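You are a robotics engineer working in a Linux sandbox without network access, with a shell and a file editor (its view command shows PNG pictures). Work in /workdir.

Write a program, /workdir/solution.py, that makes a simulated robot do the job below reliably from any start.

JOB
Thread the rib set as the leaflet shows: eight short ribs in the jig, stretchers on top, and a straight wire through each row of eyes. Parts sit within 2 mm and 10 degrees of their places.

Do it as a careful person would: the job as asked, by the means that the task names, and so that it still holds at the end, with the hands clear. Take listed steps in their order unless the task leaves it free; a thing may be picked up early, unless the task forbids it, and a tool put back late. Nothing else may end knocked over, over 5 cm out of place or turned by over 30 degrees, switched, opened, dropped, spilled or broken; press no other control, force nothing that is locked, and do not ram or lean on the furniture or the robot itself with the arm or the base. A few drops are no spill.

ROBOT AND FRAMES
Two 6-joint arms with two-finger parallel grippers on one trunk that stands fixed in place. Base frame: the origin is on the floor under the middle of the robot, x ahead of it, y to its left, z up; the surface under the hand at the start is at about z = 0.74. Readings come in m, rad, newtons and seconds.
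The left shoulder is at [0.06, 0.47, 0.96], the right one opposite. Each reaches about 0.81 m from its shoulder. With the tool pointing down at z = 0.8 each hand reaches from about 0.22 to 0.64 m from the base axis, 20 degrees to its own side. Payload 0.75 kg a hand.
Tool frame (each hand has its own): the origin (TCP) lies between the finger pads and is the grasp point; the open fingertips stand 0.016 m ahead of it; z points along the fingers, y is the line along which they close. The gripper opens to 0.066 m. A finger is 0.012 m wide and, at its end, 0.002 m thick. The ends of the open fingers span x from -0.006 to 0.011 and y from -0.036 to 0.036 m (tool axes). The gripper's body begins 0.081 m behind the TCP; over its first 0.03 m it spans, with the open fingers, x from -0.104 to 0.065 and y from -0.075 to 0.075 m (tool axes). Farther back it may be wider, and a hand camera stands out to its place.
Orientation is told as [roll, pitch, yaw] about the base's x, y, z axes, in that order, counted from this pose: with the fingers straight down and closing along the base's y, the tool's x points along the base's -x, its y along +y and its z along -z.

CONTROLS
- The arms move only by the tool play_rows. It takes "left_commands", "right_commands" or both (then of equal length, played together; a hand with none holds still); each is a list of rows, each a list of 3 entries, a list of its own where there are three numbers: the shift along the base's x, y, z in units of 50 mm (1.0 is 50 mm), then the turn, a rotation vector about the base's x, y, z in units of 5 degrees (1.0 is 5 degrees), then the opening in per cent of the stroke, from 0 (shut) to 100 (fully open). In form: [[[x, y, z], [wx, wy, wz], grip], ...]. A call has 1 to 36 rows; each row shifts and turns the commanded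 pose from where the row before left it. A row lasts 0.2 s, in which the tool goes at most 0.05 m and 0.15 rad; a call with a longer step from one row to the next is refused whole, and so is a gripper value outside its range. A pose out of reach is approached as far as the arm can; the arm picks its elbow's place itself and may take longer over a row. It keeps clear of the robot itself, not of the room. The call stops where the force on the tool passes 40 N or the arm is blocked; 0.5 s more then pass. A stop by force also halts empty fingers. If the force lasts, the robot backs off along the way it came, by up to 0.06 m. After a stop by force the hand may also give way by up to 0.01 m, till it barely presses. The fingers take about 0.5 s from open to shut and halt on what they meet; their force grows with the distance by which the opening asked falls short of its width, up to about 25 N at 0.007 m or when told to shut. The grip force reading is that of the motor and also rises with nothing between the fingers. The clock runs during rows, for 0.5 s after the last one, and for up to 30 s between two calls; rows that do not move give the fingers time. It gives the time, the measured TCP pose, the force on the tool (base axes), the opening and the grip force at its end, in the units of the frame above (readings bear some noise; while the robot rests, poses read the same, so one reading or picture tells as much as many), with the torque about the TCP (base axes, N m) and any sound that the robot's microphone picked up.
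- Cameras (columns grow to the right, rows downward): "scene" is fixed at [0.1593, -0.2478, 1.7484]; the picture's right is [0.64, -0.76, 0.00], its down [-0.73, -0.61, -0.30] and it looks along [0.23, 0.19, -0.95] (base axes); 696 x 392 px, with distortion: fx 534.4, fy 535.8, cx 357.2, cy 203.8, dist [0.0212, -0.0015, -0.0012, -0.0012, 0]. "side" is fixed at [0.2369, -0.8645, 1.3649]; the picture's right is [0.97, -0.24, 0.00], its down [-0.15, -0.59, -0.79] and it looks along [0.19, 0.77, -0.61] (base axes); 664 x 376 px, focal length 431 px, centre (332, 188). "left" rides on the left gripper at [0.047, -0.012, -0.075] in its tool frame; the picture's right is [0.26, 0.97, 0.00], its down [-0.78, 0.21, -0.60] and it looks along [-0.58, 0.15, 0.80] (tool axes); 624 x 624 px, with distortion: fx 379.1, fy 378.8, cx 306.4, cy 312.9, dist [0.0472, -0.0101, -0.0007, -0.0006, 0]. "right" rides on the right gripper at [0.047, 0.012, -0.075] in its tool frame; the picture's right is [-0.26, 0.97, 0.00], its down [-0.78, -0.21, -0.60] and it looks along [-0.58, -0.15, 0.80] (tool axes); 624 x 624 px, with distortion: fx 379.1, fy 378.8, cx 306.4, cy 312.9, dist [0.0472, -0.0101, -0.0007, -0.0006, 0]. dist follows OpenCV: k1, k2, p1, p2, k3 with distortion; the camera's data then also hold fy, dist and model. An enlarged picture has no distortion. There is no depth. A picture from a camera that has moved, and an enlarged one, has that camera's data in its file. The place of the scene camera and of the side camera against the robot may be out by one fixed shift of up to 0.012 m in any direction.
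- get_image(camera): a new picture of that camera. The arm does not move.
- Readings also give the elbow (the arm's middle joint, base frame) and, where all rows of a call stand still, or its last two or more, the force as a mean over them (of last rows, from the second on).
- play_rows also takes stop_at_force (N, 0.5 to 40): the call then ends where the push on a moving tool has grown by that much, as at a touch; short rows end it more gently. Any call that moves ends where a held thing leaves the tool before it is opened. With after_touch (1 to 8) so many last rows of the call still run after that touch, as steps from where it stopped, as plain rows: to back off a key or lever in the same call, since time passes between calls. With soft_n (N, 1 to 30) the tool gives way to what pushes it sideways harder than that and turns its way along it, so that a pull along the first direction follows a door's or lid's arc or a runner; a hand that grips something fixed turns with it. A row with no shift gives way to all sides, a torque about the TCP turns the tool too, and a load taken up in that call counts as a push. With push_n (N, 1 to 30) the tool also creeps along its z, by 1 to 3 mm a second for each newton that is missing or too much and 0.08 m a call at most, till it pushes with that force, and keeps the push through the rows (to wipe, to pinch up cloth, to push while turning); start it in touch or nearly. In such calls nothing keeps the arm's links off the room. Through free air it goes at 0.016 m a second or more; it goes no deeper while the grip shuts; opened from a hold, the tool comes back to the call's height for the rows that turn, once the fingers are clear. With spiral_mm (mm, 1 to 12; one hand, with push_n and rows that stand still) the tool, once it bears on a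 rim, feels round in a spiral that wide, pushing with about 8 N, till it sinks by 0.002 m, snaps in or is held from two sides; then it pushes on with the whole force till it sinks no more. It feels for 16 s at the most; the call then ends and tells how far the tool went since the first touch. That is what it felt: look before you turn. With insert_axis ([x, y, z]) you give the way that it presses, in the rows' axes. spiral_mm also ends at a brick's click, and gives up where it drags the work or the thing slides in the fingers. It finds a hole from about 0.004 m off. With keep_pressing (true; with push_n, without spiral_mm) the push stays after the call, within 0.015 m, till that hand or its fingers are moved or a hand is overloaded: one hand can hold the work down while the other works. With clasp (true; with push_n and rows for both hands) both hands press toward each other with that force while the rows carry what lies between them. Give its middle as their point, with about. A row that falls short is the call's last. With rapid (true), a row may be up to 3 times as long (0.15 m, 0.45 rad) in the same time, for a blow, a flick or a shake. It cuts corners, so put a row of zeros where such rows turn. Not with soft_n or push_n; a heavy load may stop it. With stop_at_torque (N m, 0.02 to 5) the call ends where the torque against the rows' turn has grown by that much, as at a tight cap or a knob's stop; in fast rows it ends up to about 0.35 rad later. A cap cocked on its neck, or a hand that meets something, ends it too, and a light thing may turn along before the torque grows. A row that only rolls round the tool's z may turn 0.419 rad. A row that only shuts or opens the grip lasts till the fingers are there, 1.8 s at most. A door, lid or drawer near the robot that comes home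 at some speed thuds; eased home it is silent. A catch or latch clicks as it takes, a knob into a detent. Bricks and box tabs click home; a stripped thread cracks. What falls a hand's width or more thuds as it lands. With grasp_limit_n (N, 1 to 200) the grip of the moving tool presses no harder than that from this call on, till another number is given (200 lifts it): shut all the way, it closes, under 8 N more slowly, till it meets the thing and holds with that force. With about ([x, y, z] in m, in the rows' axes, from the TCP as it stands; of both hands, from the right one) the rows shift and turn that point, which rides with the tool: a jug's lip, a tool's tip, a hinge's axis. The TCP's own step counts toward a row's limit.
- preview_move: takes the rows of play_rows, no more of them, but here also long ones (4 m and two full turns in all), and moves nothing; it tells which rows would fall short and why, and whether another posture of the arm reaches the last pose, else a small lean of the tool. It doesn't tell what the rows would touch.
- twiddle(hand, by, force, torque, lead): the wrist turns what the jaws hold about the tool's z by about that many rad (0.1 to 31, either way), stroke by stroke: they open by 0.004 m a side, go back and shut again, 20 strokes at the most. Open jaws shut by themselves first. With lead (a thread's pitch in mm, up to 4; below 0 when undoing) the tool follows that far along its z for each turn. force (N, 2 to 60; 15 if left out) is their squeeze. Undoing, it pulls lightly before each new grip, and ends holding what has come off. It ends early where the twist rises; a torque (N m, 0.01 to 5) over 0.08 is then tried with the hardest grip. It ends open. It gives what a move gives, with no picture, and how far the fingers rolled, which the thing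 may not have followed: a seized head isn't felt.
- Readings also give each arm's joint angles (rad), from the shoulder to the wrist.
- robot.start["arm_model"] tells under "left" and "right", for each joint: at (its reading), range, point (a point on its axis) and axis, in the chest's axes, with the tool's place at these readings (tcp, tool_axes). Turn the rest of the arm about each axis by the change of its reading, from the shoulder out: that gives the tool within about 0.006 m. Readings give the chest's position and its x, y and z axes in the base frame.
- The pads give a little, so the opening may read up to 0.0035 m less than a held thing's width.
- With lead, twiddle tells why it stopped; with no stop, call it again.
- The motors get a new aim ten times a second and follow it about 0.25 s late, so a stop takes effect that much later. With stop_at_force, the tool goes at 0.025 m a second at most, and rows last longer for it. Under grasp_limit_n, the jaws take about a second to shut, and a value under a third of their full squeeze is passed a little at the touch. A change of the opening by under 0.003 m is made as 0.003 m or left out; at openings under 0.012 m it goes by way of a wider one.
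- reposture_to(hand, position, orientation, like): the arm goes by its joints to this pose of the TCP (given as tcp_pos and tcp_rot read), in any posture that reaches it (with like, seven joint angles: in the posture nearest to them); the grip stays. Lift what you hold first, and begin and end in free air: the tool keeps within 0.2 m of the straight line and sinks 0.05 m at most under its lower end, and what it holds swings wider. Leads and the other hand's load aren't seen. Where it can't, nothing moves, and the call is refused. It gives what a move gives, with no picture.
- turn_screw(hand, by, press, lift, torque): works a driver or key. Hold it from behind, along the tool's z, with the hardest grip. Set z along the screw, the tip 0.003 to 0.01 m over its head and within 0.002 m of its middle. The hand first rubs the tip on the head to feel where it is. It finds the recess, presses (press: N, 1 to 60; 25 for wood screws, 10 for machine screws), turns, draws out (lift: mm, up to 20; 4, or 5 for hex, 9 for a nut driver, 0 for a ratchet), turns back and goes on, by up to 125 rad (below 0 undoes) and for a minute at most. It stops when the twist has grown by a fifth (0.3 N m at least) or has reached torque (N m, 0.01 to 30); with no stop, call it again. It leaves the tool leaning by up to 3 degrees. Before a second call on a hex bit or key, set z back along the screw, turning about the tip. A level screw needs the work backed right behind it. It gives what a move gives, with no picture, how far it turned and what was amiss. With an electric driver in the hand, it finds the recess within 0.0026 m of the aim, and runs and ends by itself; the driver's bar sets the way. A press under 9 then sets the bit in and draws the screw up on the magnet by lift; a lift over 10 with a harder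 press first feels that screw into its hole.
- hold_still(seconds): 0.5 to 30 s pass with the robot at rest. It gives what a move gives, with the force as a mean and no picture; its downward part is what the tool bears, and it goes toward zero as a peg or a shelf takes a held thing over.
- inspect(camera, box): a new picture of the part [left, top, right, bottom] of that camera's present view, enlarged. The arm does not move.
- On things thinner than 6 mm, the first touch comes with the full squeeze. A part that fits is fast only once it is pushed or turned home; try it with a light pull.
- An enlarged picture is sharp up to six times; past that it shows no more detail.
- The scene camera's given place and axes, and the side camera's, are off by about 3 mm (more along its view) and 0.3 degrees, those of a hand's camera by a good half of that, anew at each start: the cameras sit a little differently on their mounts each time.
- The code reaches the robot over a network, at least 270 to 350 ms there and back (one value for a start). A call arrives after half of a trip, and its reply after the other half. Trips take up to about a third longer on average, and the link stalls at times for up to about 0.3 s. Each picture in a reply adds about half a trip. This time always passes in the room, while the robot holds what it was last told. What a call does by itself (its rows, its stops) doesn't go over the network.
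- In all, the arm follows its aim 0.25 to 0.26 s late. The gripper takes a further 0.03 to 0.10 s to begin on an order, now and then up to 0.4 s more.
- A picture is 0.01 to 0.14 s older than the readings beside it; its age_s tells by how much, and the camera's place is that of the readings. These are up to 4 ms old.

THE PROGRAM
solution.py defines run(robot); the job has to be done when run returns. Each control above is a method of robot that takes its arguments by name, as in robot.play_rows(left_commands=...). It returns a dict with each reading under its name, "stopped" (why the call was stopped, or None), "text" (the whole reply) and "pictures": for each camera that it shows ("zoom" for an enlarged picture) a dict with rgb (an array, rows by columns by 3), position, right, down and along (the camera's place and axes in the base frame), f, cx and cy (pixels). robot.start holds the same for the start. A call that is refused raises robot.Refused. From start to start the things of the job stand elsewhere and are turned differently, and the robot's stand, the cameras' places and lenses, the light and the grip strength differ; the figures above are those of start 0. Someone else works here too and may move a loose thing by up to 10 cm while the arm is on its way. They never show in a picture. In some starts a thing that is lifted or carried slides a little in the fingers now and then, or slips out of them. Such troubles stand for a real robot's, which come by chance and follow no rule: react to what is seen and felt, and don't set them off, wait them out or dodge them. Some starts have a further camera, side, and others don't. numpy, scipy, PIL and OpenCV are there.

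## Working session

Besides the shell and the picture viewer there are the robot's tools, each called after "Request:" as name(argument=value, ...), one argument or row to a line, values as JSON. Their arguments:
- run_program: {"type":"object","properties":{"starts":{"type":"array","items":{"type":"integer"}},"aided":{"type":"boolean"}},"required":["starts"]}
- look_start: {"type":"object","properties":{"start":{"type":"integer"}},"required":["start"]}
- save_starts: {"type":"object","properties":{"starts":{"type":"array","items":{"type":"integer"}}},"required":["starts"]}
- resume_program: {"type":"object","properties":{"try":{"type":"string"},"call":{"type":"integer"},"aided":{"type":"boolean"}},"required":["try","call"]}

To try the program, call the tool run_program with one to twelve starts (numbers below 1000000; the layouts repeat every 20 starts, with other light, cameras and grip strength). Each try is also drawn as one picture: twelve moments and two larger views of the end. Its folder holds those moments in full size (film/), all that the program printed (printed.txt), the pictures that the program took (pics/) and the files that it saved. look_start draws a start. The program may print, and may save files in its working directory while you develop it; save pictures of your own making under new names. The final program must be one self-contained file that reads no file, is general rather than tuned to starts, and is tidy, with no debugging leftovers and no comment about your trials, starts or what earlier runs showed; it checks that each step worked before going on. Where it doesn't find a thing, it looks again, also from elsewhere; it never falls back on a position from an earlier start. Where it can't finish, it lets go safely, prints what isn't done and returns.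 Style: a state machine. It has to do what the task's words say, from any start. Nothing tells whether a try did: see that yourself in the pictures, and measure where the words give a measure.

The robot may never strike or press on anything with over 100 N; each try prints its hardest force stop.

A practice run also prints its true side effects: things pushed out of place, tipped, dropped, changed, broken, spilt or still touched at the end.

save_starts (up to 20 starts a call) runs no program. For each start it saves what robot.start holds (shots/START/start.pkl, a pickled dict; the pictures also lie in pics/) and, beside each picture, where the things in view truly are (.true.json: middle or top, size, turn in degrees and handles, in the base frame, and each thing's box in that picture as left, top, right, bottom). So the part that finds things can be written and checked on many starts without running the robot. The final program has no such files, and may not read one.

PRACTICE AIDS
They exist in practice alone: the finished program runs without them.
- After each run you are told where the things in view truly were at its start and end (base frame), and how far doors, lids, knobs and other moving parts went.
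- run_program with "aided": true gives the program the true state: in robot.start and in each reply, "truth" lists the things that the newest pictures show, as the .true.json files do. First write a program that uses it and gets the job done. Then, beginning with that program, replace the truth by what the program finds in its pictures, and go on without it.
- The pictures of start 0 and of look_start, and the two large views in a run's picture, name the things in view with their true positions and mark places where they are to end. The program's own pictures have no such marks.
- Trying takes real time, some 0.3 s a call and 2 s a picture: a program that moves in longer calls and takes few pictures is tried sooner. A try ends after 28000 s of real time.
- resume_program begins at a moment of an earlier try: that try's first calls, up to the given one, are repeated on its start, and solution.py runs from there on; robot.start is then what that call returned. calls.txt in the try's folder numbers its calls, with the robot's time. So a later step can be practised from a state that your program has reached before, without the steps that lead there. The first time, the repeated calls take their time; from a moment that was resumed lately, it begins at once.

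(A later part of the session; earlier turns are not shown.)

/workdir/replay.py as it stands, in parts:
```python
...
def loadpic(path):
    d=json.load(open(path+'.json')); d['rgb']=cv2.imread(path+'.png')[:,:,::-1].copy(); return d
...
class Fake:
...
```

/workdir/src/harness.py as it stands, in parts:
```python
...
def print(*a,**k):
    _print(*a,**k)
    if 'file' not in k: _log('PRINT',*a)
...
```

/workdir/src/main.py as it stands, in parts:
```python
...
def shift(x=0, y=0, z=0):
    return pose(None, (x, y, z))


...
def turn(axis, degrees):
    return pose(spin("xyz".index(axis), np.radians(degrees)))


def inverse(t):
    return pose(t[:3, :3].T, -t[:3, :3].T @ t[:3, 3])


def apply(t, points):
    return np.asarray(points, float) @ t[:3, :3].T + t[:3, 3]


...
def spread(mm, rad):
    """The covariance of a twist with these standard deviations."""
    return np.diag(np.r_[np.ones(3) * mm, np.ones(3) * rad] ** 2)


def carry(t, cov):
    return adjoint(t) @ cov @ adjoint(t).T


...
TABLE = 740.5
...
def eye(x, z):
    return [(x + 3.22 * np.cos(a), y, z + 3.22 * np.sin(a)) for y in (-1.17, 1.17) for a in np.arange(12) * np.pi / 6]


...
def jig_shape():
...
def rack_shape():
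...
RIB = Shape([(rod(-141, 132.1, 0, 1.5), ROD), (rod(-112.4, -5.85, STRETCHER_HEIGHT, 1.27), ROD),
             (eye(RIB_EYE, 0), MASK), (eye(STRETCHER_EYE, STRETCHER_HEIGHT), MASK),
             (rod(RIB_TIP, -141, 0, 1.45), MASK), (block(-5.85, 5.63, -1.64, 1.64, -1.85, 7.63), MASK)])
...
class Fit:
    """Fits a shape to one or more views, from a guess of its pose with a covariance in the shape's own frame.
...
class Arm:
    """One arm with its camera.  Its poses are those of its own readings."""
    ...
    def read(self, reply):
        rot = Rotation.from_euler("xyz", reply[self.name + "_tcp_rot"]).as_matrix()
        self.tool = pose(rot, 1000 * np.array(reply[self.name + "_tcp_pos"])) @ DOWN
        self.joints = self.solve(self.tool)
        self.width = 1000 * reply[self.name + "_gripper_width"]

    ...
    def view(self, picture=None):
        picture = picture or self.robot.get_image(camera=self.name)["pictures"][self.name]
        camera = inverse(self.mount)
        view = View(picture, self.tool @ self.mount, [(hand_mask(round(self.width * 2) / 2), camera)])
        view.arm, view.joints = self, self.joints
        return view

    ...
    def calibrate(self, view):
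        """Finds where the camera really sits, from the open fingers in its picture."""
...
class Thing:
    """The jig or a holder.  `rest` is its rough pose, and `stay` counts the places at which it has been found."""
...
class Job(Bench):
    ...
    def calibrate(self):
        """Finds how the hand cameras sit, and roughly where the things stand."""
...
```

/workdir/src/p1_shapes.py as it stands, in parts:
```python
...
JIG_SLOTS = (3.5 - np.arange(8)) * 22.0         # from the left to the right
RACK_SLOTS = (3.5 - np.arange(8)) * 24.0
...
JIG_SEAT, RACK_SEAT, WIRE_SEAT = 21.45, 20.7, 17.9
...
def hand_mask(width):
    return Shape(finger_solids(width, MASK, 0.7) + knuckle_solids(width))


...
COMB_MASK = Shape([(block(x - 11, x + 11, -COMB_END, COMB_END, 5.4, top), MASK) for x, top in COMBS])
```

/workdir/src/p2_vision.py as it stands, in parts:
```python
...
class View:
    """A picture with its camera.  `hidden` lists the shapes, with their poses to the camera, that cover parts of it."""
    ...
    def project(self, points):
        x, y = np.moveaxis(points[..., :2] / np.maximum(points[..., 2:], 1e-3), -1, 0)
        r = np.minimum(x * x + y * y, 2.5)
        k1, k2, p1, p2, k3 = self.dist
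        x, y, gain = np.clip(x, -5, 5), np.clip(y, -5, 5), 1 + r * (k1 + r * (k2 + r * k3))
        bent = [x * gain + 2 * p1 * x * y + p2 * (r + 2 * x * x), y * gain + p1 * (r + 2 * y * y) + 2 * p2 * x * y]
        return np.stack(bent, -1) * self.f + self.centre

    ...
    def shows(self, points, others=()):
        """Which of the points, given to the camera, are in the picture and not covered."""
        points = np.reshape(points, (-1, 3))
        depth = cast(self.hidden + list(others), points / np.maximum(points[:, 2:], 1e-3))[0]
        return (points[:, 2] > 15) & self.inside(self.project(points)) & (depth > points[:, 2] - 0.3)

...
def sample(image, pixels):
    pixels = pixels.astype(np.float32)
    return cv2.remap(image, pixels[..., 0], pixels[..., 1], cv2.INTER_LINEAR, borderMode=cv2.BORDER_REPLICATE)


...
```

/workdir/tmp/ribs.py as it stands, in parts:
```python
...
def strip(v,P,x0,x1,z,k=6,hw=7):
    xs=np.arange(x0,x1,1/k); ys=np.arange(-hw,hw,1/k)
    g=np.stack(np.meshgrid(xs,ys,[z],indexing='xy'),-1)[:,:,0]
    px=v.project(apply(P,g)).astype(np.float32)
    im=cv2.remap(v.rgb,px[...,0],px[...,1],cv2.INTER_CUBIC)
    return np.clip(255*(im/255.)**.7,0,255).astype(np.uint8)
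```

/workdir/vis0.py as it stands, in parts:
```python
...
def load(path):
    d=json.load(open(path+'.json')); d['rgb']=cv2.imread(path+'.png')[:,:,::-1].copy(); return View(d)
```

```bash
cd /workdir; awk '$1>=204 && $1<=223' runs/011_start13/log.txt | cut -c1-175 | grep -v -E "doubt|rows" | head -90; echo ======; awk '$1>=176 && $1<=211' runs/011_start19/log.txt | cut -c1-175 | grep -v -E "doubt|rows|fit 98|sight" | head -90
```

```text
 205  439.4     TRUTH straight wire [ 427. -289.  772.] -80.0 [220.   1.   1.]
 205  439.4   move r at [ 432. -315.  784.] miss [-0.57 0.71 0.39 |2.8 -3.9 -3.0] q [0.27 0.47 1.94 0.4  0.72 1.33]
 205  439.4 STATE feed_wire slot 7 [('r', -66, 5)] real 667
 206  443.6     TRUTH straight wire [ 547. -107.  788.] -90.0 [220.   1.   1.]
 206  443.6   travel r at [ 546. -132.  800.] miss [1.47 2.06 -1.71 |-3.9 3.3 -6.1] q [0.55 0.87 1.11 0.23 0.93 1.96]
 207  443.6   fit wire n 50 share 0.96 weak 0.95 [-0.00 0.04 -0.06 |0.0 -0.1 -0.1] sd [1.00 0.12 0.93 |30.1 9.4 1.8]
 207  443.6   load in jig [ 136.23   16.65   47.9   137.33 -203.35   47.26] roll 5.3
 207  443.6   fit 98 n 216 share 0.93 weak 0.86 [0.54 0.05 0.92 |1.6 -1.4 1.6] sd [0.07 0.10 0.46 |2.4 2.2 0.8]
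 207  443.6   sight jig ok
 208  447.5     TRUTH straight wire [ 546. -210.  772.] -90.0 [220.   1.   1.]
 208  447.5   move r at [ 545. -236.  786.] miss [0.44 0.27 0.59 |0.3 -3.2 2.0] q [0.38 0.74 1.41 0.28 0.81 1.74]
 209  447.5   fit wire n 50 share 0.99 weak 0.99 [0.00 0.03 -0.04 |0.0 -0.1 -0.1] sd [1.00 0.12 0.93 |30.1 9.4 1.8]
 209  447.5   load in jig [ 135.67  -86.51   29.42  135.14 -306.47   33.57] roll 5.0
 210  449.8     TRUTH straight wire [ 546. -209.  766.] -90.0 [220.   1.   1.]
 210  449.8   move r at [ 546. -234.  780.] miss [1.89 0.92 -0.91 |-6.3 2.6 1.4] q [0.39 0.76 1.4  0.25 0.8  1.77]
 211  451.4     TRUTH straight wire [ 545. -205.  764.] -90.0 [220.   1.   1.]
 211  451.4   move r at [ 544. -230.  778.] miss [-1.13 -0.69 -0.25 |-2.6 3.8 5.4] q [0.4  0.76 1.39 0.24 0.8  1.78]
 212  453.6     TRUTH straight wire [ 545. -191.  764.] -90.0 [220.   1.   1.]
 212  453.6   move r at [ 544. -215.  778.] miss [-0.70 -0.78 0.41 |1.8 -1.3 -0.4] q [0.43 0.78 1.35 0.22 0.83 1.82]
 213  456.4     TRUTH straight wire [ 546. -167.  765.] -89.0 [220.   1.   1.]
 213  456.4   move r at [ 545. -192.  778.] miss [0.44 0.70 0.31 |3.4 -3.1 0.0] q [0.47 0.82 1.27 0.19 0.87 1.89]
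 214  459.1     TRUTH short black rib [406. -91. 768.] -89.0 [  4. 283.  12.]
 214  459.1     TRUTH short black rib [406. -68. 768.] -89.0 [  4. 283.  12.]
 214  459.1     TRUTH straight wire [ 545. -145.  767.] -90.0 [220.   1.   1.]
 214  459.1   move r at [ 544. -169.  780.] miss [1.16 -0.70 -1.26 |-0.2 -1.4 -3.0] q [0.51 0.85 1.21 0.17 0.89 1.95]
 215  461.7     TRUTH short black rib [407. -87. 768.] -87.0 [  4. 283.  12.]
 215  461.7     TRUTH short black rib [408. -66. 768.] -88.0 [  4. 283.  12.]
 215  461.7     TRUTH straight wire [ 546. -125.  767.] -90.0 [220.   1.   1.]
 215  461.7   move r at [ 545. -148.  779.] miss [-0.81 0.87 -0.68 |-1.5 4.3 2.2] q [0.54 0.89 1.12 0.15 0.93 2.  ]
 216  464.3     TRUTH straight wire [ 546. -103.  767.] -90.0 [220.   1.   1.]
 216  464.3   move r at [ 545. -126.  779.] miss [0.73 1.06 -0.62 |-3.3 2.5 -0.3] q [0.58 0.94 1.02 0.13 0.98 2.05]
 217  465.5     TRUTH straight wire [ 546. -106.  766.] -90.0 [220.   1.   1.]
 218  467.2   move r at [ 545. -126.  793.] miss [-0.64 -0.11 0.68 |2.4 -4.7 -2.5] q [0.59 0.92 1.01 0.11 1.02 2.07]
 218  467.2 STATE check_wire slot 7 [('r', -66, 5)] real 716
 219  474.1   travel r at [ 501. -145.  840.] miss [-0.54 0.15 -0.08 |6.5 -5.4 -4.6] q [ 0.63  0.79  1.08  0.    1.24 -0.45]
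 220  474.1   fit 98 n 305 share 0.68 weak 0.51 [-0.67 -0.12 -0.39 |-0.4 0.7 1.5] sd [0.13 0.16 0.37 |1.7 2.1 1.0]
 220  474.1   sight jig ok
 221  481.2   travel r at [ 567. -168.  826.] miss [-1.44 0.85 0.56 |1.9 1.4 3.3] q [0.31 0.85 1.23 0.94 0.98 1.35]
 222  481.2   fit 98 n 292 share 0.72 weak 0.52 [-0.59 -0.39 0.01 |0.4 2.6 2.3] sd [0.07 0.20 0.42 |2.3 2.2 0.8]
 222  481.2   sight jig ok
 222  481.2   fit wire n 393 share 0.94 weak 0.86 [0.01 0.93 4.78 |0.0 77.3 -13.5] sd [1.00 0.02 0.06 |10.0 1.0 0.4]
 222  481.2   wire_end 1 3.25
 222  481.2   ALONG True [135.49 -92.6   25.89]
 222  481.2   WATCH r False [-17.06   1.22  13.18 202.26  -0.25  -4.01]
 222  481.2 PRINT Setback: the wire has left its groove.
 222  481.2 STATE recover slot 7 [('r', -66, 5)] real 734
======
 176  386.3   move r at [ 496. -290.  772.] miss [0.54 -0.49 -0.51 |7.2 -2.0 1.7] q [0.28 0.67 1.61 0.37 0.86 1.51]
 178  389.7     TRUTH straight wire [ 493. -266.  775.] -86.0 [220.   1.   1.]
 178  389.7   move r at [ 496. -290.  787.] miss [-0.24 0.60 -2.26 |-1.0 -2.0 0.0] q [0.27 0.64 1.61 0.36 0.89 1.53]
 178  389.7 STATE feed_wire slot 7 [('l', -66, 15)] real 616
 179  394.0     TRUTH straight wire [597. -60. 785.] -90.0 [220.   1.   1.]
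 179  394.0   travel r at [594. -88. 794.] miss [-1.05 0.96 0.41 |-3.9 3.9 6.4] q [ 0.63  0.98  0.97 -0.02  0.71  2.14]
 180  394.0   fit wire n 46 share 0.96 weak 0.95 [-0.00 0.09 -0.14 |-0.0 1.8 1.1] sd [1.00 0.14 0.92 |30.1 9.3 2.0]
 180  394.0   load in jig [ 136.75   14.52   46.03  136.07 -205.47   44.33] roll 24.3
 181  397.9     TRUTH straight wire [ 596. -162.  771.] -90.0 [220.   1.   1.]
 181  397.9   move r at [ 593. -189.  781.] miss [0.04 -0.01 1.28 |-2.0 -0.2 2.1] q [0.47 0.82 1.34 0.08 0.51 1.91]
 182  397.9   fit wire n 46 share 0.99 weak 0.99 [-0.00 0.04 -0.06 |-0.0 -0.3 -0.2] sd [1.00 0.14 0.92 |30.1 9.3 2.0]
 182  397.9   load in jig [ 135.89  -86.64   29.26  135.32 -306.62   32.56] roll 24.3
 183  399.7     TRUTH straight wire [ 594. -161.  772.] -90.0 [220.   1.   1.]
 183  399.7   move r at [ 591. -188.  782.] miss [1.18 -1.34 -0.25 |3.5 5.9 -2.3] q [0.47 0.81 1.34 0.1  0.51 1.89]
 184  401.0   move r at [ 592. -189.  783.] miss [0.86 0.03 -0.72 |-1.9 3.3 -1.3] q [0.47 0.81 1.34 0.09 0.51 1.9 ]
 185  402.8     TRUTH straight wire [ 597. -160.  766.] -89.0 [220.   1.   1.]
 185  402.8   move r at [ 594. -187.  775.] miss [2.29 1.84 -0.07 |-1.9 3.7 -4.4] q [0.48 0.83 1.31 0.03 0.52 1.95]
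 186  404.4     TRUTH straight wire [ 596. -155.  766.] -90.0 [220.   1.   1.]
 186  404.4   move r at [ 593. -182.  775.] miss [0.61 1.51 -0.71 |-0.9 3.6 -1.6] q [0.49 0.84 1.3  0.02 0.53 1.98]
 187  406.7     TRUTH straight wire [ 599. -152.  764.] -88.0 [220.   1.   1.]
 187  406.7   move r at [ 596. -178.  773.] miss [-10.64 3.11 0.51 |3.4 -11.9 1.6] q [ 0.5   0.87  1.26 -0.03  0.57  2.02]
 188  409.4     TRUTH straight wire [ 595. -181.  768.] -88.0 [220.   1.   1.]
 188  409.4   move r at [ 592. -207.  776.] miss [1.51 0.75 -1.57 |-1.1 1.7 0.4] q [0.44 0.8  1.38 0.09 0.49 1.87]
 188  409.4 PRINT Setback: the wire catches.
 188  409.4 STATE recover slot 7 [('l', -66, 15)] real 655
 189  414.7     TRUTH straight wire [ 268. -471.  943.] -1.0 [220.   1.   1.]
 189  414.7   travel r at [ 288. -470.  960.] miss [2.30 0.10 0.30 |4.0 -4.0 2.0] q [ 0.   -0.38  2.29 -0.    1.22  0.01]
 190  420.9   travel l at [436. 158. 895.] miss [-0.01 -0.85 0.59 |-0.7 -0.6 0.3] q [-0.65  0.35  1.7  -0.17  0.77  2.07]
 191  420.9 STATE feed_wire slot 7 [('l', -66, 15)] real 675
 192  427.8   travel l at [292. 470. 961.] miss [-1.60 -0.50 -1.30 |-1.0 0.0 -7.0] q [-0.   -0.36  2.28  0.    1.23 -0.01]
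 193  433.3     TRUTH straight wire [596. -62. 787.] -88.0 [220.   1.   1.]
 193  433.3   travel r at [593. -89. 795.] miss [-1.64 1.63 0.05 |-2.9 -2.2 4.3] q [ 0.63  0.98  0.96 -0.03  0.72  2.15]
 194  433.3   fit wire n 46 share 0.81 weak 0.70 [-0.00 -0.30 0.49 |0.0 12.5 7.6] sd [1.00 0.14 0.91 |30.1 9.3 2.1]
 194  433.3   load in jig [ 135.62   13.8    46.8   137.12 -206.18   44.98] roll 24.3
 195  437.2     TRUTH straight wire [ 596. -162.  773.] -89.0 [220.   1.   1.]
 195  437.2   move r at [ 593. -188.  781.] miss [0.41 0.86 0.95 |-1.3 3.4 3.5] q [0.48 0.82 1.33 0.06 0.52 1.94]
 196  437.2   fit wire n 46 share 0.97 weak 0.93 [-0.01 0.07 -0.12 |0.0 4.4 2.6] sd [1.00 0.14 0.91 |30.1 9.3 2.0]
 196  437.2   load in jig [ 136.03  -86.34   30.75  136.53 -306.33   32.57] roll 24.2
 197  439.0   move r at [ 592. -188.  782.] miss [0.95 0.08 0.42 |1.9 -1.0 -1.1] q [0.48 0.82 1.33 0.04 0.53 1.96]
 198  440.8     TRUTH straight wire [ 596. -163.  766.] -89.0 [220.   1.   1.]
 198  440.8   move r at [ 592. -190.  775.] miss [-0.38 0.94 -1.05 |-2.7 0.5 3.0] q [ 0.49  0.83  1.32 -0.01  0.53  2.01]
 199  442.6   move r at [ 592. -182.  774.] miss [0.59 0.52 -0.28 |-2.5 4.7 1.3] q [ 0.5   0.84  1.3  -0.02  0.54  2.03]
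 200  444.9     TRUTH straight wire [ 596. -141.  766.] -89.0 [220.   1.   1.]
 200  444.9   move r at [ 592. -167.  775.] miss [0.93 0.79 -0.44 |-5.4 1.9 0.6] q [ 0.53  0.87  1.25 -0.06  0.57  2.09]
 201  447.5     TRUTH straight wire [ 594. -119.  765.] -90.0 [220.   1.   1.]
 201  447.5   move r at [ 591. -146.  773.] miss [0.06 -1.16 0.32 |2.1 5.1 4.4] q [ 0.56  0.91  1.17 -0.09  0.62  2.14]
 202  450.2     TRUTH straight wire [596. -97. 765.] -90.0 [220.   1.   1.]
 202  450.2   move r at [ 593. -123.  774.] miss [0.66 0.87 0.84 |0.8 2.9 5.1] q [ 0.6   0.96  1.06 -0.13  0.69  2.2 ]
 203  452.8     TRUTH straight wire [596. -74. 766.] -90.0 [220.   1.   1.]
 203  452.8   move r at [ 592. -100.  775.] miss [1.39 0.88 -0.74 |-0.1 0.7 2.8] q [ 0.64  1.01  0.94 -0.15  0.76  2.25]
 204  455.3     TRUTH straight wire [596. -54. 767.] -90.0 [220.   1.   1.]
 204  455.3   move r at [592. -80. 776.] miss [1.72 0.90 -1.10 |-4.7 -1.8 -1.2] q [ 0.67  1.08  0.81 -0.18  0.83  2.28]
 205  457.3     TRUTH straight wire [595. -55. 763.] -92.0 [220.   1.   1.]
 206  459.1   move r at [592. -79. 792.] miss [0.91 0.39 -0.69 |0.0 6.4 2.9] q [ 0.67  1.05  0.81 -0.17  0.86  2.27]
 206  459.1 STATE check_wire slot 7 [('l', -66, 15)] real 734
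 207  462.7   travel r at [ 543. -105.  834.] miss [1.51 0.63 -0.04 |-2.2 0.3 -2.2] q [0.56 0.81 1.14 0.35 0.87 1.36]
 209  466.8   travel r at [ 615. -133.  830.] miss [0.60 0.21 -0.53 |-0.9 1.6 -5.4] q [0.46 0.94 0.92 0.39 0.88 2.33]
 210  466.8   fit wire n 202 share 0.52 weak 0.01 [-0.01 -1.57 -2.00 |0.0 21.5 -6.1] sd [1.00 0.24 0.35 |10.0 12.1 8.8]
 210  466.8   wire_end 1 -4.75
 210  466.8   ALONG True [134.41 -84.87  18.94]
 210  466.8   WATCH r False [-25.1   -0.98   0.05 194.84  -0.2   -4.79]
 210  466.8 PRINT Setback: the wire has left its groove.
 210  466.8 STATE recover slot 7 [('l', -66, 15)] real 744
```

```bash
cd /workdir; cat > tmp/pic.py <<'E'
import sys,pickle,glob,os,cv2,numpy as np
def picof(run):
    d=f'/workdir/runs/{run}'; start,calls=pickle.load(open(d+'/calls.pkl','rb'))
    files=sorted(glob.glob(d+'/pics/*.png'),key=lambda f:int(os.path.basename(f).split('_')[0]))
    files=[f for f in files if not os.path.basename(f).startswith('000_')]
    out={};k=0
    for n,(fn,_,rep) in enumerate(calls,1):
        if rep.get('pictures'): out[n]=files[k] if k<len(files) else None; k+=1
    return out
if __name__=='__main__':
    ims=[]
    for a in sys.argv[1:]:
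        p=a.split(':'); im=cv2.imread(picof(p[0])[int(p[1])])
        if len(p)>2:
            x,y,w=map(int,p[2].split(',')); im=im[y:y+w,x:x+w]
        im=np.clip(255*(im/255.)**.8,0,255).astype(np.uint8)
        im=cv2.resize(im,(800,800),interpolation=cv2.INTER_CUBIC); cv2.putText(im,a,(5,15),0,.5,(0,255,255)); ims.append(im)
    while len(ims)%2: ims.append(ims[0]*0)
    cv2.imwrite('/workdir/tmp/m.png',np.vstack([np.hstack(ims[i:i+2]) for i in range(0,len(ims),2)]))
E
python3 tmp/pic.py 011_start13:220 011_start13:222 011_start19:208 011_start19:210
```

```text
(no output)
```

View /workdir/tmp/m.png

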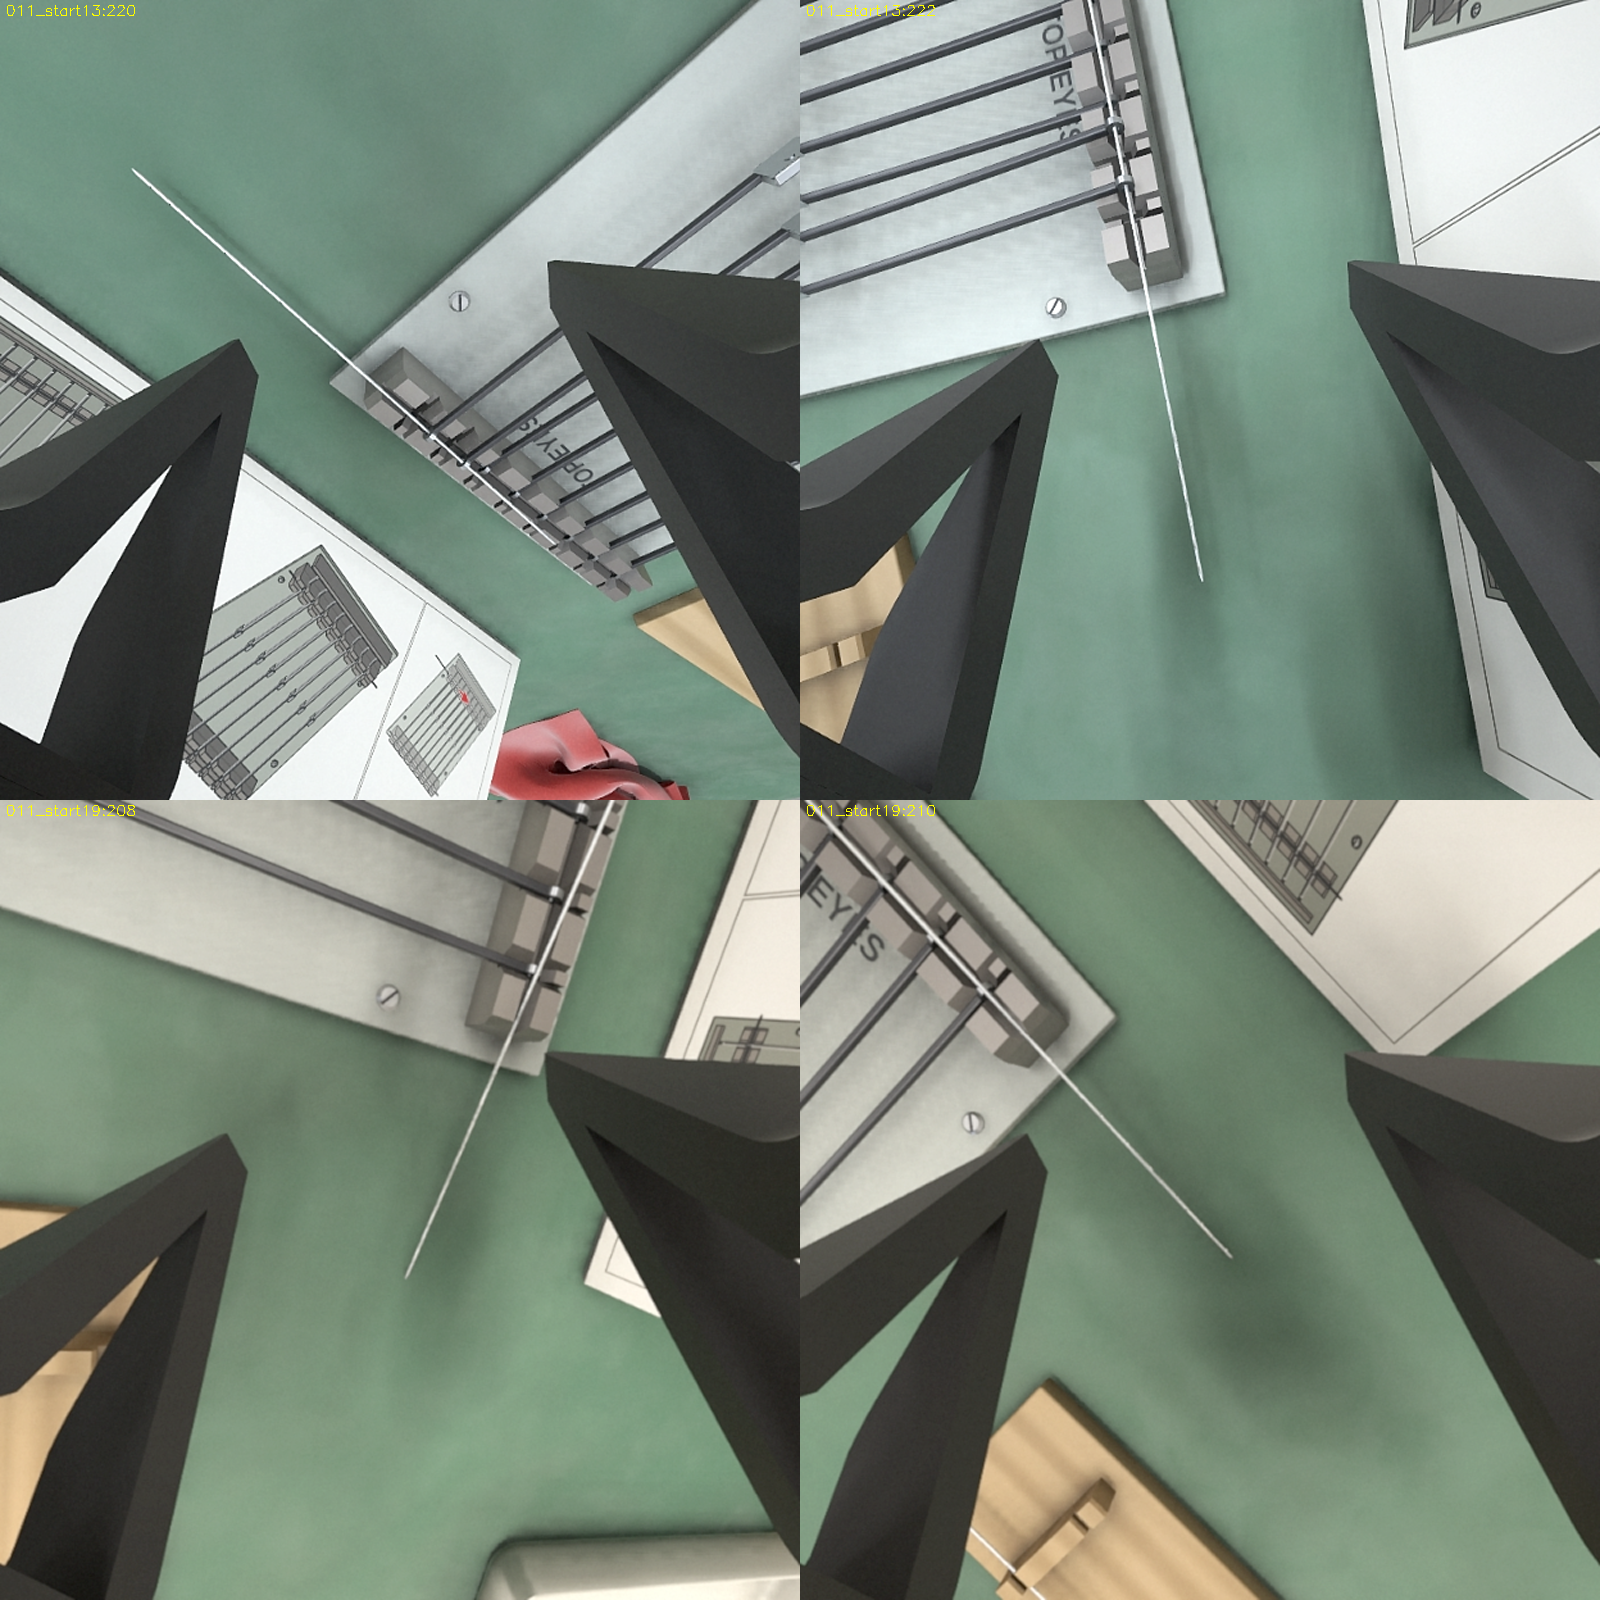

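```bash
cd /workdir; awk '$1>=284 && $1<=312' runs/011_start14/log.txt | cut -c1-175 | grep -v -E "doubt|rows|fit 98|sight" | head -60; echo =====;  awk '$1>=166 && $1<=196' runs/011_start15/log.txt | cut -c1-175 | grep -v -E "doubt|rows|fit 98|sight|ALONG False" | awk '$1!=179 && $1!=181 && $1!=189 && $1!=191' | head -90
```

```text
 284  665.4   move r at [ 308. -244.  782.] miss [-0.62 -0.30 -0.04 |3.7 -0.3 0.8] q [ 0.45  0.37  2.25  0.88  0.68 -0.24]
 284  665.4 STATE check_wire slot 7 [('r', -65, 35)] real 1027
 285  669.2   travel r at [ 289. -470.  958.] miss [1.10 0.10 2.30 |1.0 -2.0 7.0] q [ 0.   -0.37  2.29 -0.    1.22  0.01]
 286  673.5   travel l at [326. -26. 843.] miss [-0.01 0.04 -0.23 |-1.5 -3.5 2.5] q [-0.81  0.95  1.01 -0.87  1.38 -1.75]
 288  678.5   travel l at [316. -45. 844.] miss [-0.85 -0.22 -0.03 |4.6 -1.9 -3.7] q [-1.05  0.72  1.25 -0.22  0.91 -0.96]
 289  678.5   fit wire n 29 share 0.98 weak 0.95 [-0.00 0.08 0.19 |0.0 -3.4 -2.7] sd [1.00 0.51 2.27 |10.0 22.3 5.0]
 289  678.5   wire_end 1 None
 289  678.5   wire_end -1 0.75
 289  678.5   ALONG True [-114.91    2.     27.46]
 289  678.5   WATCH l True [-112.      0.07    0.32  108.      0.1     0.9 ]
 289  678.5 STATE push_wire slot 7 [('r', -65, 35)] real 1044
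 290  687.4   travel l at [292.  18. 795.] miss [-0.67 -0.19 -0.19 |1.9 -2.8 4.3] q [-0.95  0.64  1.61 -0.59  0.75  2.56]
 291  690.0   move l at [292.  10. 773.] miss [0.13 -0.95 0.88 |-0.4 -1.6 -5.1] q [-0.95  0.71  1.58 -0.62  0.72  2.57]
 292  691.5   move l at [292.   6. 775.] miss [-0.51 -0.09 0.35 |-2.8 -2.0 -5.0] q [-0.96  0.71  1.56 -0.61  0.73  2.56]
 293  695.0   travel r at [ 384. -178.  844.] miss [-1.54 0.14 0.15 |-2.1 -0.7 3.5] q [0.47 0.66 1.48 0.6  1.42 0.14]
 295  699.4   travel r at [ 288. -188.  841.] miss [-1.25 -1.11 -1.63 |-0.9 -1.5 -4.4] q [ 0.88  0.43  1.77  0.03  1.24 -0.2 ]
 296  699.4   fit wire n 34 share 0.87 weak 0.77 [0.00 0.14 0.20 |0.0 -0.4 0.8] sd [1.00 0.08 0.19 |10.0 1.8 0.7]
 296  699.4   wire_end 1 2.0
 296  699.4   ALONG True [-114.86   -0.     27.06]
 296  699.4   WATCH r True [-110.      0.05    0.16  110.      0.23    0.25]
 297  701.8   move l at [292.  15. 779.] miss [0.09 0.70 -0.16 |1.4 -0.7 3.5] q [-0.95  0.69  1.6  -0.61  0.73  2.58]
 297  701.8 STATE check_wire slot 7 [('r', -65, 35)] real 1071
 298  705.4   travel r at [ 291. -470.  959.] miss [-1.00 0.40 0.70 |2.0 -5.0 4.0] q [ 0.   -0.37  2.29 -0.    1.22  0.01]
 299  709.1   travel l at [326. -19. 844.] miss [-0.44 0.24 0.45 |0.4 -1.7 -1.1] q [-1.07  0.88  0.9   0.    1.39  2.56]
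 301  712.2   travel l at [252.  -5. 838.] miss [1.15 0.10 -1.29 |-6.3 1.7 -4.6] q [-1.35  0.75  1.24  0.45  1.28  2.16]
 302  712.2   fit wire n 22 share 0.97 weak 0.94 [0.00 -0.10 0.71 |0.0 -5.5 -1.6] sd [1.00 0.94 2.81 |10.0 27.4 9.2]
 302  712.2   wire_end 1 None
 302  712.2   wire_end -1 2.0
 302  712.2   ALONG True [-114.96    2.     27.75]
 302  712.2   WATCH l True [-112.      0.13    0.26  108.     -0.04    1.55]
 302  712.2 STATE push_wire slot 7 [('r', -65, 35)] real 1084
 303  717.4   travel l at [291.  19. 794.] miss [-1.07 -0.78 1.11 |3.8 -5.1 3.1] q [-0.95  0.65  1.61 -0.59  0.75  2.56]
 304  720.0   move l at [292.  11. 773.] miss [-0.21 -0.93 0.53 |0.4 -6.4 -3.1] q [-0.95  0.71  1.58 -0.62  0.73  2.58]
 305  721.5   move l at [293.   6. 776.] miss [0.49 0.31 -0.36 |-2.2 -4.5 -3.1] q [-0.96  0.71  1.56 -0.61  0.73  2.56]
 306  725.0   travel r at [ 383. -178.  847.] miss [0.57 0.72 -1.59 |5.6 -3.3 -1.9] q [0.48 0.65 1.49 0.6  1.42 0.13]
 308  729.2   travel r at [ 286. -188.  837.] miss [-0.37 -1.05 1.82 |-3.1 3.7 -1.2] q [ 0.88  0.44  1.78  0.03  1.24 -0.19]
 309  729.2   fit wire n 34 share 0.97 weak 0.94 [0.00 0.24 0.38 |0.0 1.1 0.4] sd [1.00 0.07 0.18 |10.0 1.7 0.7]
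 309  729.2   wire_end 1 2.0
 309  729.2   ALONG True [-114.76   -0.01   27.23]
 309  729.2   WATCH r True [-109.99    0.2     0.5   110.01    0.28    0.26]
 310  731.5   move l at [292.  15. 780.] miss [0.01 1.26 -0.89 |0.0 5.1 -1.6] q [-0.95  0.68  1.6  -0.61  0.72  2.57]
 310  731.5 STATE check_wire slot 7 [('r', -65, 35)] real 1105
 311  735.2   travel r at [ 292. -469.  959.] miss [-1.80 1.10 0.60 |0.0 -5.0 4.0] q [ 0.   -0.36  2.28 -0.    1.22  0.01]
 312  738.9   travel l at [326. -19. 845.] miss [-0.35 0.67 0.01 |-4.3 -1.1 -4.9] q [-1.07  0.87  0.91 -0.    1.39  2.56]
=====
 166  362.6     TRUTH short black rib [455. -91. 795.] -90.0 [  4. 283.  12.]
 166  362.6   travel r at [394. -87. 798.] miss [-0.48 0.55 -1.59 |-9.3 -0.4 -3.4] q [ 0.99  0.61  1.66 -0.58  0.67  1.34]
 167  362.6   fit RIB n 62 share 0.77 weak 0.41 [-0.02 -0.76 1.48 |-10.3 7.6 4.9] sd [1.00 0.23 0.95 |12.1 8.1 2.1]
 167  362.6   fitting -115.3 -1.0
 167  362.6   load in jig [-116.25  -78.06   47.41  133.72  -75.06   45.52] roll -0.2
 168  364.8     TRUTH short black rib [453. -90. 781.] -90.0 [  4. 283.  12.]
 168  364.8   move r at [392. -85. 784.] miss [1.88 1.25 0.05 |-0.2 -4.3 3.7] q [ 1.    0.64  1.66 -0.62  0.65  1.4 ]
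 169  366.1   move r at [393. -86. 784.] miss [1.32 0.80 0.88 |-4.2 0.7 3.8] q [ 0.99  0.64  1.66 -0.61  0.64  1.39]
 170  367.2   move r at [393. -86. 784.] miss [0.50 0.36 0.50 |-3.1 0.7 2.0] q [ 0.99  0.64  1.66 -0.61  0.65  1.39]
 171  369.7     TRUTH short black rib [456. -90. 770.] -89.0 [  4. 283.  12.]
 171  369.7   move r at [395. -87. 772.] miss [-1.52 -0.31 -0.02 |-1.6 -1.8 -1.6] q [ 0.99  0.67  1.66 -0.63  0.62  1.41]
 172  369.7   fit RIB n 62 share 0.57 weak 0.32 [0.06 0.07 -0.54 |-57.4 14.6 8.4] sd [1.00 0.22 0.99 |12.4 8.5 2.0]
 172  369.7   fitting -115.3 -0.8
 172  369.7   load in jig [-114.32  -78.17   22.91  135.65  -75.65   19.64] roll -3.2
 173  371.6     TRUTH short black rib [457. -90. 768.] -89.0 [  4. 283.  12.]
 174  373.2   move r at [396. -88. 784.] miss [1.43 -1.32 2.74 |7.9 2.0 1.8] q [ 0.99  0.65  1.65 -0.62  0.65  1.4 ]
 174  373.2 STATE check_rib slot 7 [('r', -65, 25)] real 580
 175  380.1   travel r at [ 436. -132.  898.] miss [-0.33 -1.98 -1.04 |1.4 2.1 -2.6] q [ 0.69  0.38  1.64  0.17  0.78 -2.1 ]
 176  380.1   fit RIB n 101 share 0.90 weak 0.72 [0.00 0.08 7.47 |0.4 -57.9 0.3] sd [1.00 0.20 0.40 |21.0 2.7 1.0]
 176  380.1   part rib [-114.81  -76.95   22.26  134.77  -76.88   36.73] roll 0.0
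 176  380.1   fit RIB n 102 share 0.35 weak 0.22 [0.00 -0.08 5.38 |-21.2 18.1 0.1] sd [1.00 0.20 0.46 |27.8 3.7 1.0]
 176  380.1   part rib [ 114.98  -76.93   28.91 -134.98  -76.9    24.39] roll -1.2
 176  380.1   SEATED 7 False [ 0.17  0.06  1.68 -0.2   0.12 14.41]
 176  380.1 PRINT Setback: the rib is not seated.
 176  380.1 STATE recover slot 7 [('r', -65, 25)] real 589
 176  380.1 STATE survey slot 7 [('r', -65, 25)] real 589
 177  387.3   travel r at [ 290. -471.  960.] miss [-0.10 -0.90 0.40 |2.0 -0.0 -4.0] q [-0.   -0.37  2.28 -0.    1.22 -0.01]
 178  391.3   travel l at [423. 123. 902.] miss [0.15 -0.49 -0.06 |-1.2 0.1 3.5] q [-0.8   0.89  0.72  0.11  1.87 -1.4 ]
 180  400.1   travel l at [438. 109. 899.] miss [-0.59 0.04 -0.10 |-0.8 2.3 -2.9] q [-0.73  0.44  1.53 -0.12  0.85  1.88]
 182  407.8   travel l at [290. 470. 960.] miss [0.30 0.30 0.50 |-0.0 -2.0 -2.0] q [ 0.   -0.37  2.29  0.    1.22 -0.  ]
 183  411.9   travel r at [386. -89. 830.] miss [1.11 0.97 -1.04 |2.8 -0.3 -1.3] q [ 0.89  0.61  1.46 -0.09  0.98  0.87]
 184  411.9   fit RIB n 96 share 0.34 weak 0.19 [0.01 0.39 -4.41 |-30.6 27.3 1.2] sd [1.00 0.14 2.03 |16.8 17.3 0.9]
 184  411.9   part rib [-114.92  -76.68   20.37  135.05  -76.43   16.89] roll -1.0
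 184  411.9 PRINT Setback: the rib is not where it was.
 184  411.9 STATE recover slot 7 [('r', -66, 5)] real 624
 186  415.5   move r at [381. -90. 868.] miss [0.24 -0.73 0.67 |-4.0 2.0 0.0] q [ 0.9   0.54  1.45 -0.08  1.06  0.87]
 186  415.5 STATE survey slot 7 [('r', -66, 5)] real 627
 187  419.6   travel r at [ 291. -468.  960.] miss [-0.60 2.10 0.40 |0.0 0.0 2.0] q [ 0.01 -0.37  2.28  0.    1.22  0.01]
 188  423.6   travel l at [422. 122. 902.] miss [1.54 -0.16 -0.33 |-4.8 2.3 3.1] q [-0.81  0.9   0.71  0.11  1.88 -1.4 ]
 190  432.2   travel l at [439. 108. 900.] miss [-0.05 1.16 -0.15 |-4.7 2.0 -2.1] q [-0.73  0.45  1.53 -0.13  0.85  1.89]
 192  440.0   travel l at [290. 470. 960.] miss [-0.10 -0.50 -0.50 |0.0 2.0 -4.0] q [-0.   -0.37  2.28 -0.    1.23 -0.01]
 193  444.0   travel r at [386. -90. 829.] miss [0.31 -0.27 -0.12 |2.4 -2.0 0.6] q [ 0.89  0.61  1.47 -0.09  0.98  0.87]
 194  444.0   fit RIB n 94 share 0.30 weak 0.20 [-0.00 0.35 -3.60 |-31.2 14.8 0.8] sd [1.00 0.13 2.11 |17.2 18.0 0.9]
 194  444.0   part rib [-114.96  -76.68   19.8   135.04  -76.53   19.34] roll -1.1
 194  444.0 PRINT Setback: the rib is not where it was.
 194  444.0 STATE recover slot 7 [('r', -66, 5)] real 659
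 196  447.6   move r at [382. -91. 868.] miss [0.14 -0.20 0.51 |-0.8 3.0 2.0] q [ 0.9   0.54  1.45 -0.08  1.07  0.87]
 196  447.6 STATE survey slot 7 [('r', -66, 5)] real 663
```

```bash
cd /workdir; cp src/main.py tmp/main011.py; mkdir -p tmp/src011; cp src/*.py tmp/src011/; cat > tmp/collect2.py <<'E'
import sys,pickle,re
from dv import *
sys.path.insert(0,'/workdir/tmp')
from pic import picof
from replay import Fake
out=[]
shapes={'jig':jig_shape(),'rack':rack_shape()}
for s in STARTS:
    run=f'011_start{s}'; rb=Fake(run); pics=picof(run)
    arms={n:Arm(rb,n) for n in('left','right')}
    for n,a in arms.items(): a.calibrate(a.view(rb.start['pictures'][n]))
    log=open(f'runs/{run}/log.txt').read().split('\n')
    seen=set(); count=0
    truth={}
    for n,(fn,k,rep) in enumerate(rb.calls,1):
        for x in rep.get('truth') or []:
            if x['name'] in('threading jig','long rib holder'): truth[x['name']]=x
        if fn=='play_rows':
            for a in arms.values(): a.read(rep)
        if fn!='get_image' or k['camera'] not in arms: continue
        L=[l for l in log if l[:4].strip()==str(n)]
        if sum('fit RIB' in l for l in L)<2 or not any('ALONG' in l for l in L): continue
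        if s in(12,17,20) and n>5: continue
        a=arms[k['camera']]; name='jig' if any('sight jig' in l for l in L) else 'rack'
        pic=loadpic(pics[n][:-4]); v=a.view(pic)
        t=truth['threading jig' if name=='jig' else 'long rib holder']; c=np.array(t['centre'])*1e3
        place=shift(c[0],c[1],TABLE)@turn('z',t['yaw']+90)
        near=inverse(place)@a.tool
        best=None
        for seed in range(4):
            f=Fit(shapes[name],[(v,inverse(v.place)@place)],np.eye(4),carry(near,spread(6,0.03)),seed=seed)
            if best is None or f.share>best.share: best=f
            if f.share>.7 and f.weakest>.45: break
        frame=inverse(v.place)@place@best.pose
        ribs=[(np.array(x['centre'])*1e3,x['yaw']) for x in rep['truth'] if x['name']=='short black rib']
        out.append(dict(run=run,n=n,name=name,path=pics[n][:-4],frame=frame,mount=a.mount,width=a.width,tool=a.tool,share=best.share,ribs=[(apply(inverse(place),p),y-t['yaw']) for p,y in ribs]))
    print(run,len(out),flush=True)
pickle.dump(out,open(f'tmp/over{STARTS[0]}.pkl','wb'))
E
(echo "STARTS=[12,13,14,15,17,18]"; cat tmp/collect2.py) | python3 - & (echo "STARTS=[16,19,20,21,22,23]"; cat tmp/collect2.py) | python3 - ; wait
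```

```text
011_start12 2
011_start16 13
011_start13 15
011_start19 23
011_start20 25
011_start14 25
011_start21 35
011_start15 56
011_start17 58
011_start22 60
011_start23 70
011_start18 68
```

```bash
cd /workdir; cat > tmp/a.py <<'E'
from dv import *
D=pickle.load(open('tmp/over12.pkl','rb'))+pickle.load(open('tmp/over16.pkl','rb'))
shapes={'jig':Thing('j',jig_shape(),'metal',(160,105),COMB_MASK),'rack':Thing('r',rack_shape(),'wood',(150,102))}
def contrast(view,place,xs,z,way,others):
    pts=apply(place,np.c_[xs,0*xs,0*xs+z])
    out=np.cross(pts,place[:3,0]); out/=np.linalg.norm(out,axis=1,keepdims=True)
    out*=way*np.sign(out@place[:3,2])[:,None]
    both=np.stack([pts+0.4*out,pts+3.6*out])
    ok=view.shows(both,others).reshape(2,-1).all(0)
    t=sample(view.tone,view.project(both))
    return np.median(np.linalg.norm(t[1]-t[0],axis=1)[ok]) if ok.sum()>5 else np.nan
res=[]
for d in D:
    v=View(loadpic(d['path']),d['tool']@d['mount'],[(hand_mask(round(d['width']*2)/2),inverse(d['mount']))])
    th=shapes[d['name']]; slots,seat=(JIG_SLOTS,JIG_SEAT) if d['name']=='jig' else (RACK_SLOTS,RACK_SEAT)
    for k,y in enumerate(slots):
        tr=[(p,a) for p,a in d['ribs'] if abs(p[1]-y)<6 and abs(p[0])<20 and p[2]<35]
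        state='none' if not tr else ('up' if tr[0][0][2]>seat+5 else ('fwd' if abs(tr[0][1])<20 else 'rev'))
        pl=d['frame']@shift(0,y,seat); o=[(th.bare,d['frame'])]
        xs=np.arange(10,108,3.)
        slant=np.degrees(np.arctan2(*np.abs(inverse(pl)[1:3,3])))
        res.append((d['name'],state,slant,contrast(v,pl,-xs,5.45,1,o),contrast(v,pl,xs,5.45,1,o),contrast(v,pl,-xs,0,-1,o),contrast(v,pl,xs,0,-1,o),d['run'],d['n'],k,d['share']))
for name in('rack','jig'):
  for st in('none','fwd','rev','up'):
    a=np.array([r[2:7] for r in res if r[0]==name and r[1]==st])
    if len(a): print(name,st,len(a),'nan',np.isnan(a).sum(0),'\n   min',np.nanmin(a,0),'p5',np.nanpercentile(a,5,0),'med',np.nanmedian(a,0),'p95',np.nanpercentile(a,95,0),'max',np.nanmax(a,0),'diff',np.nanpercentile(a[:,1]-a[:,2],[0,5,50,95,100]))
print(min(d['share'] for d in D))
pickle.dump(res,open('tmp/res.pkl','wb'))
E
python3 - < tmp/a.py
```

```text
rack none 116 nan [0 0 0 0 0] 
   min [24.13  0.01  0.01  0.01  0.01] p5 [24.66  0.01  0.01  0.01  0.01] med [39.22  0.02  0.02  0.01  0.02] p95 [51.97  0.09  0.06  0.12  0.1 ] max [52.31  0.1   0.12  0.15  0.12] diff [-0.03 -0.02 -0.01  0.04  0.07]
rack fwd 123 nan [0 0 1 0 1] 
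   min [22.16  0.19  0.01  0.64  0.54] p5 [24.06  0.29  0.02  0.72  0.59] med [42.39  0.45  0.05  0.98  0.89] p95 [52.18  0.6   0.13  1.1   1.13] max [53.26  0.68  0.22  1.25  1.21] diff [0.04 0.17 0.42 0.55 0.63]
rack rev 25 nan [0 0 0 0 0] 
   min [32.75  0.02  0.45  0.56  0.76] p5 [33.44  0.03  0.48  0.58  0.77] med [36.46  0.04  0.57  0.68  0.89] p95 [47.04  0.14  0.7   0.91  1.22] max [47.71  0.15  0.71  0.93  1.28] diff [-0.63 -0.6  -0.53 -0.43 -0.42]
jig none 394 nan [0 0 0 0 0] 
   min [24.45  0.    0.    0.    0.  ] p5 [30.82  0.01  0.    0.01  0.  ] med [46.24  0.01  0.01  0.01  0.01] p95 [51.86  0.19  0.18  0.02  0.01] max [52.34  0.4   0.45  0.87  0.98] diff [-0.05 -0.    0.    0.02  0.25]
jig fwd 423 nan [0 0 0 0 0] 
   min [26.48  0.09  0.01  0.56  0.15] p5 [26.78  0.17  0.01  1.    1.05] med [36.03  0.63  0.03  1.19  1.22] p95 [49.26  0.97  0.1   1.39  1.38] max [51.82  1.13  0.82  1.54  1.5 ] diff [0.08 0.15 0.57 0.93 1.1 ]
jig rev 11 nan [0 0 0 0 0] 
   min [35.55  0.02  1.04  1.11  1.43] p5 [35.56  0.02  1.04  1.11  1.44] med [35.91  0.03  1.06  1.13  1.45] p95 [36.23  0.04  1.08  1.14  1.47] max [36.23  0.04  1.08  1.14  1.48] diff [-1.06 -1.05 -1.03 -1.01 -1.01]
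jig up 12 nan [0 0 0 0 0] 
   min [26.41  0.1   0.08  0.03  0.05] p5 [40.16  0.1   0.09  0.03  0.07] med [51.56  0.44  0.1   0.69  0.11] p95 [51.88  0.56  0.36  0.75  0.14] max [51.96  0.65  0.66  0.76  0.14] diff [-0.01  0.    0.33  0.38  0.38]
0.6968264079633855
```

```bash
cd /workdir; cat > tmp/b.py <<'E'
exec(open('tmp/a.py').read().split('res=[]')[0])
prof={}
for d in D:
    v=View(loadpic(d['path']),d['tool']@d['mount'],[(hand_mask(round(d['width']*2)/2),inverse(d['mount']))])
    th=shapes[d['name']]; slots,seat=(JIG_SLOTS,JIG_SEAT) if d['name']=='jig' else (RACK_SLOTS,RACK_SEAT)
    for k,y in enumerate(slots):
        tr=[(p,a) for p,a in d['ribs'] if abs(p[1]-y)<6 and abs(p[0])<20 and p[2]<seat+5 and abs(a)<20]
        if not tr: continue
        place=d['frame']@shift(0,y,seat)
        slant=np.degrees(np.arctan2(*np.abs(inverse(place)[1:3,3])))
        row=[]
        for sg in(-1,1):
            xs=sg*np.arange(10,80,3.)
            pts=apply(place,np.c_[xs,0*xs,0*xs+5.45])
            out=np.cross(pts,place[:3,0]); out/=np.linalg.norm(out,axis=1,keepdims=True); out*=np.sign(out@place[:3,2])[:,None]
            offs=np.array([-1,-.5,0,.5,1,1.5,2,3.6])
            t=sample(v.tone,v.project(pts+offs[:,None,None]*out))
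            row.append(np.median(np.linalg.norm(t[:-1]-t[-1],axis=2),axis=1))
        prof.setdefault((d['name'],int(slant//6*6)),[]).append(row)
for k in sorted(prof):
    a=np.array(prof[k]); print(k,len(a),'with: min',a[:,0].min(0),'without: max',a[:,1].max(0),'diff min',(a[:,0]-a[:,1]).min(0))
E
python3 - < tmp/b.py
```

```text
('jig', 24) 86 with: min [0.59 0.64 0.31 0.06 0.04 0.05 0.03] without: max [0.87 0.55 0.2  0.05 0.05 0.04 0.03] diff min [-0.1   0.36  0.29  0.04  0.01  0.02  0.02]
('jig', 30) 122 with: min [0.66 0.78 0.36 0.1  0.08 0.09 0.04] without: max [0.59 0.25 0.11 0.1  0.09 0.09 0.08] diff min [0.16 0.6  0.34 0.08 0.05 0.04 0.01]
('jig', 36) 75 with: min [0.75 0.85 0.69 0.44 0.24 0.11 0.02] without: max [0.27 0.13 0.12 0.11 0.09 0.08 0.06] diff min [ 0.6   0.82  0.64  0.35  0.15  0.04 -0.03]
('jig', 42) 91 with: min [0.55 0.77 0.77 0.56 0.32 0.14 0.04] without: max [0.18 0.13 0.12 0.11 0.1  0.09 0.08] diff min [0.52 0.71 0.72 0.51 0.28 0.11 0.01]
('jig', 48) 49 with: min [0.13 0.21 0.39 0.46 0.33 0.19 0.07] without: max [0.79 0.82 0.83 0.82 0.76 0.62 0.51] diff min [-0.54 -0.34 -0.01  0.13 -0.08 -0.21 -0.31]
('rack', 18) 6 with: min [0.6  0.48 0.35 0.28 0.27 0.17 0.06] without: max [0.54 0.35 0.16 0.1  0.08 0.07 0.06] diff min [0.14 0.19 0.21 0.23 0.22 0.14 0.02]
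('rack', 24) 32 with: min [0.62 0.49 0.22 0.32 0.24 0.11 0.05] without: max [0.53 0.28 0.15 0.14 0.12 0.09 0.07] diff min [ 0.24  0.37  0.07  0.2   0.15  0.03 -0.  ]
('rack', 30) 6 with: min [0.66 0.6  0.23 0.32 0.27 0.12 0.06] without: max [0.37 0.16 0.11 0.11 0.1  0.08 0.05] diff min [0.54 0.49 0.12 0.21 0.17 0.05 0.  ]
('rack', 36) 15 with: min [0.68 0.65 0.32 0.19 0.19 0.11 0.06] without: max [0.07 0.07 0.06 0.05 0.04 0.05 0.04] diff min [0.63 0.6  0.29 0.16 0.16 0.08 0.03]
('rack', 42) 19 with: min [0.48 0.57 0.46 0.19 0.13 0.1  0.05] without: max [0.23 0.23 0.23 0.2  0.17 0.15 0.1 ] diff min [ 0.41  0.49  0.24 -0.01 -0.05 -0.05 -0.05]
('rack', 48) 45 with: min [0.03 0.02 0.02 0.02 0.02 0.01 0.01] without: max [0.16 0.15 0.13 0.11 0.08 0.07 0.05] diff min [-0.01 -0.02 -0.02 -0.01 -0.01 -0.01 -0.01]
```

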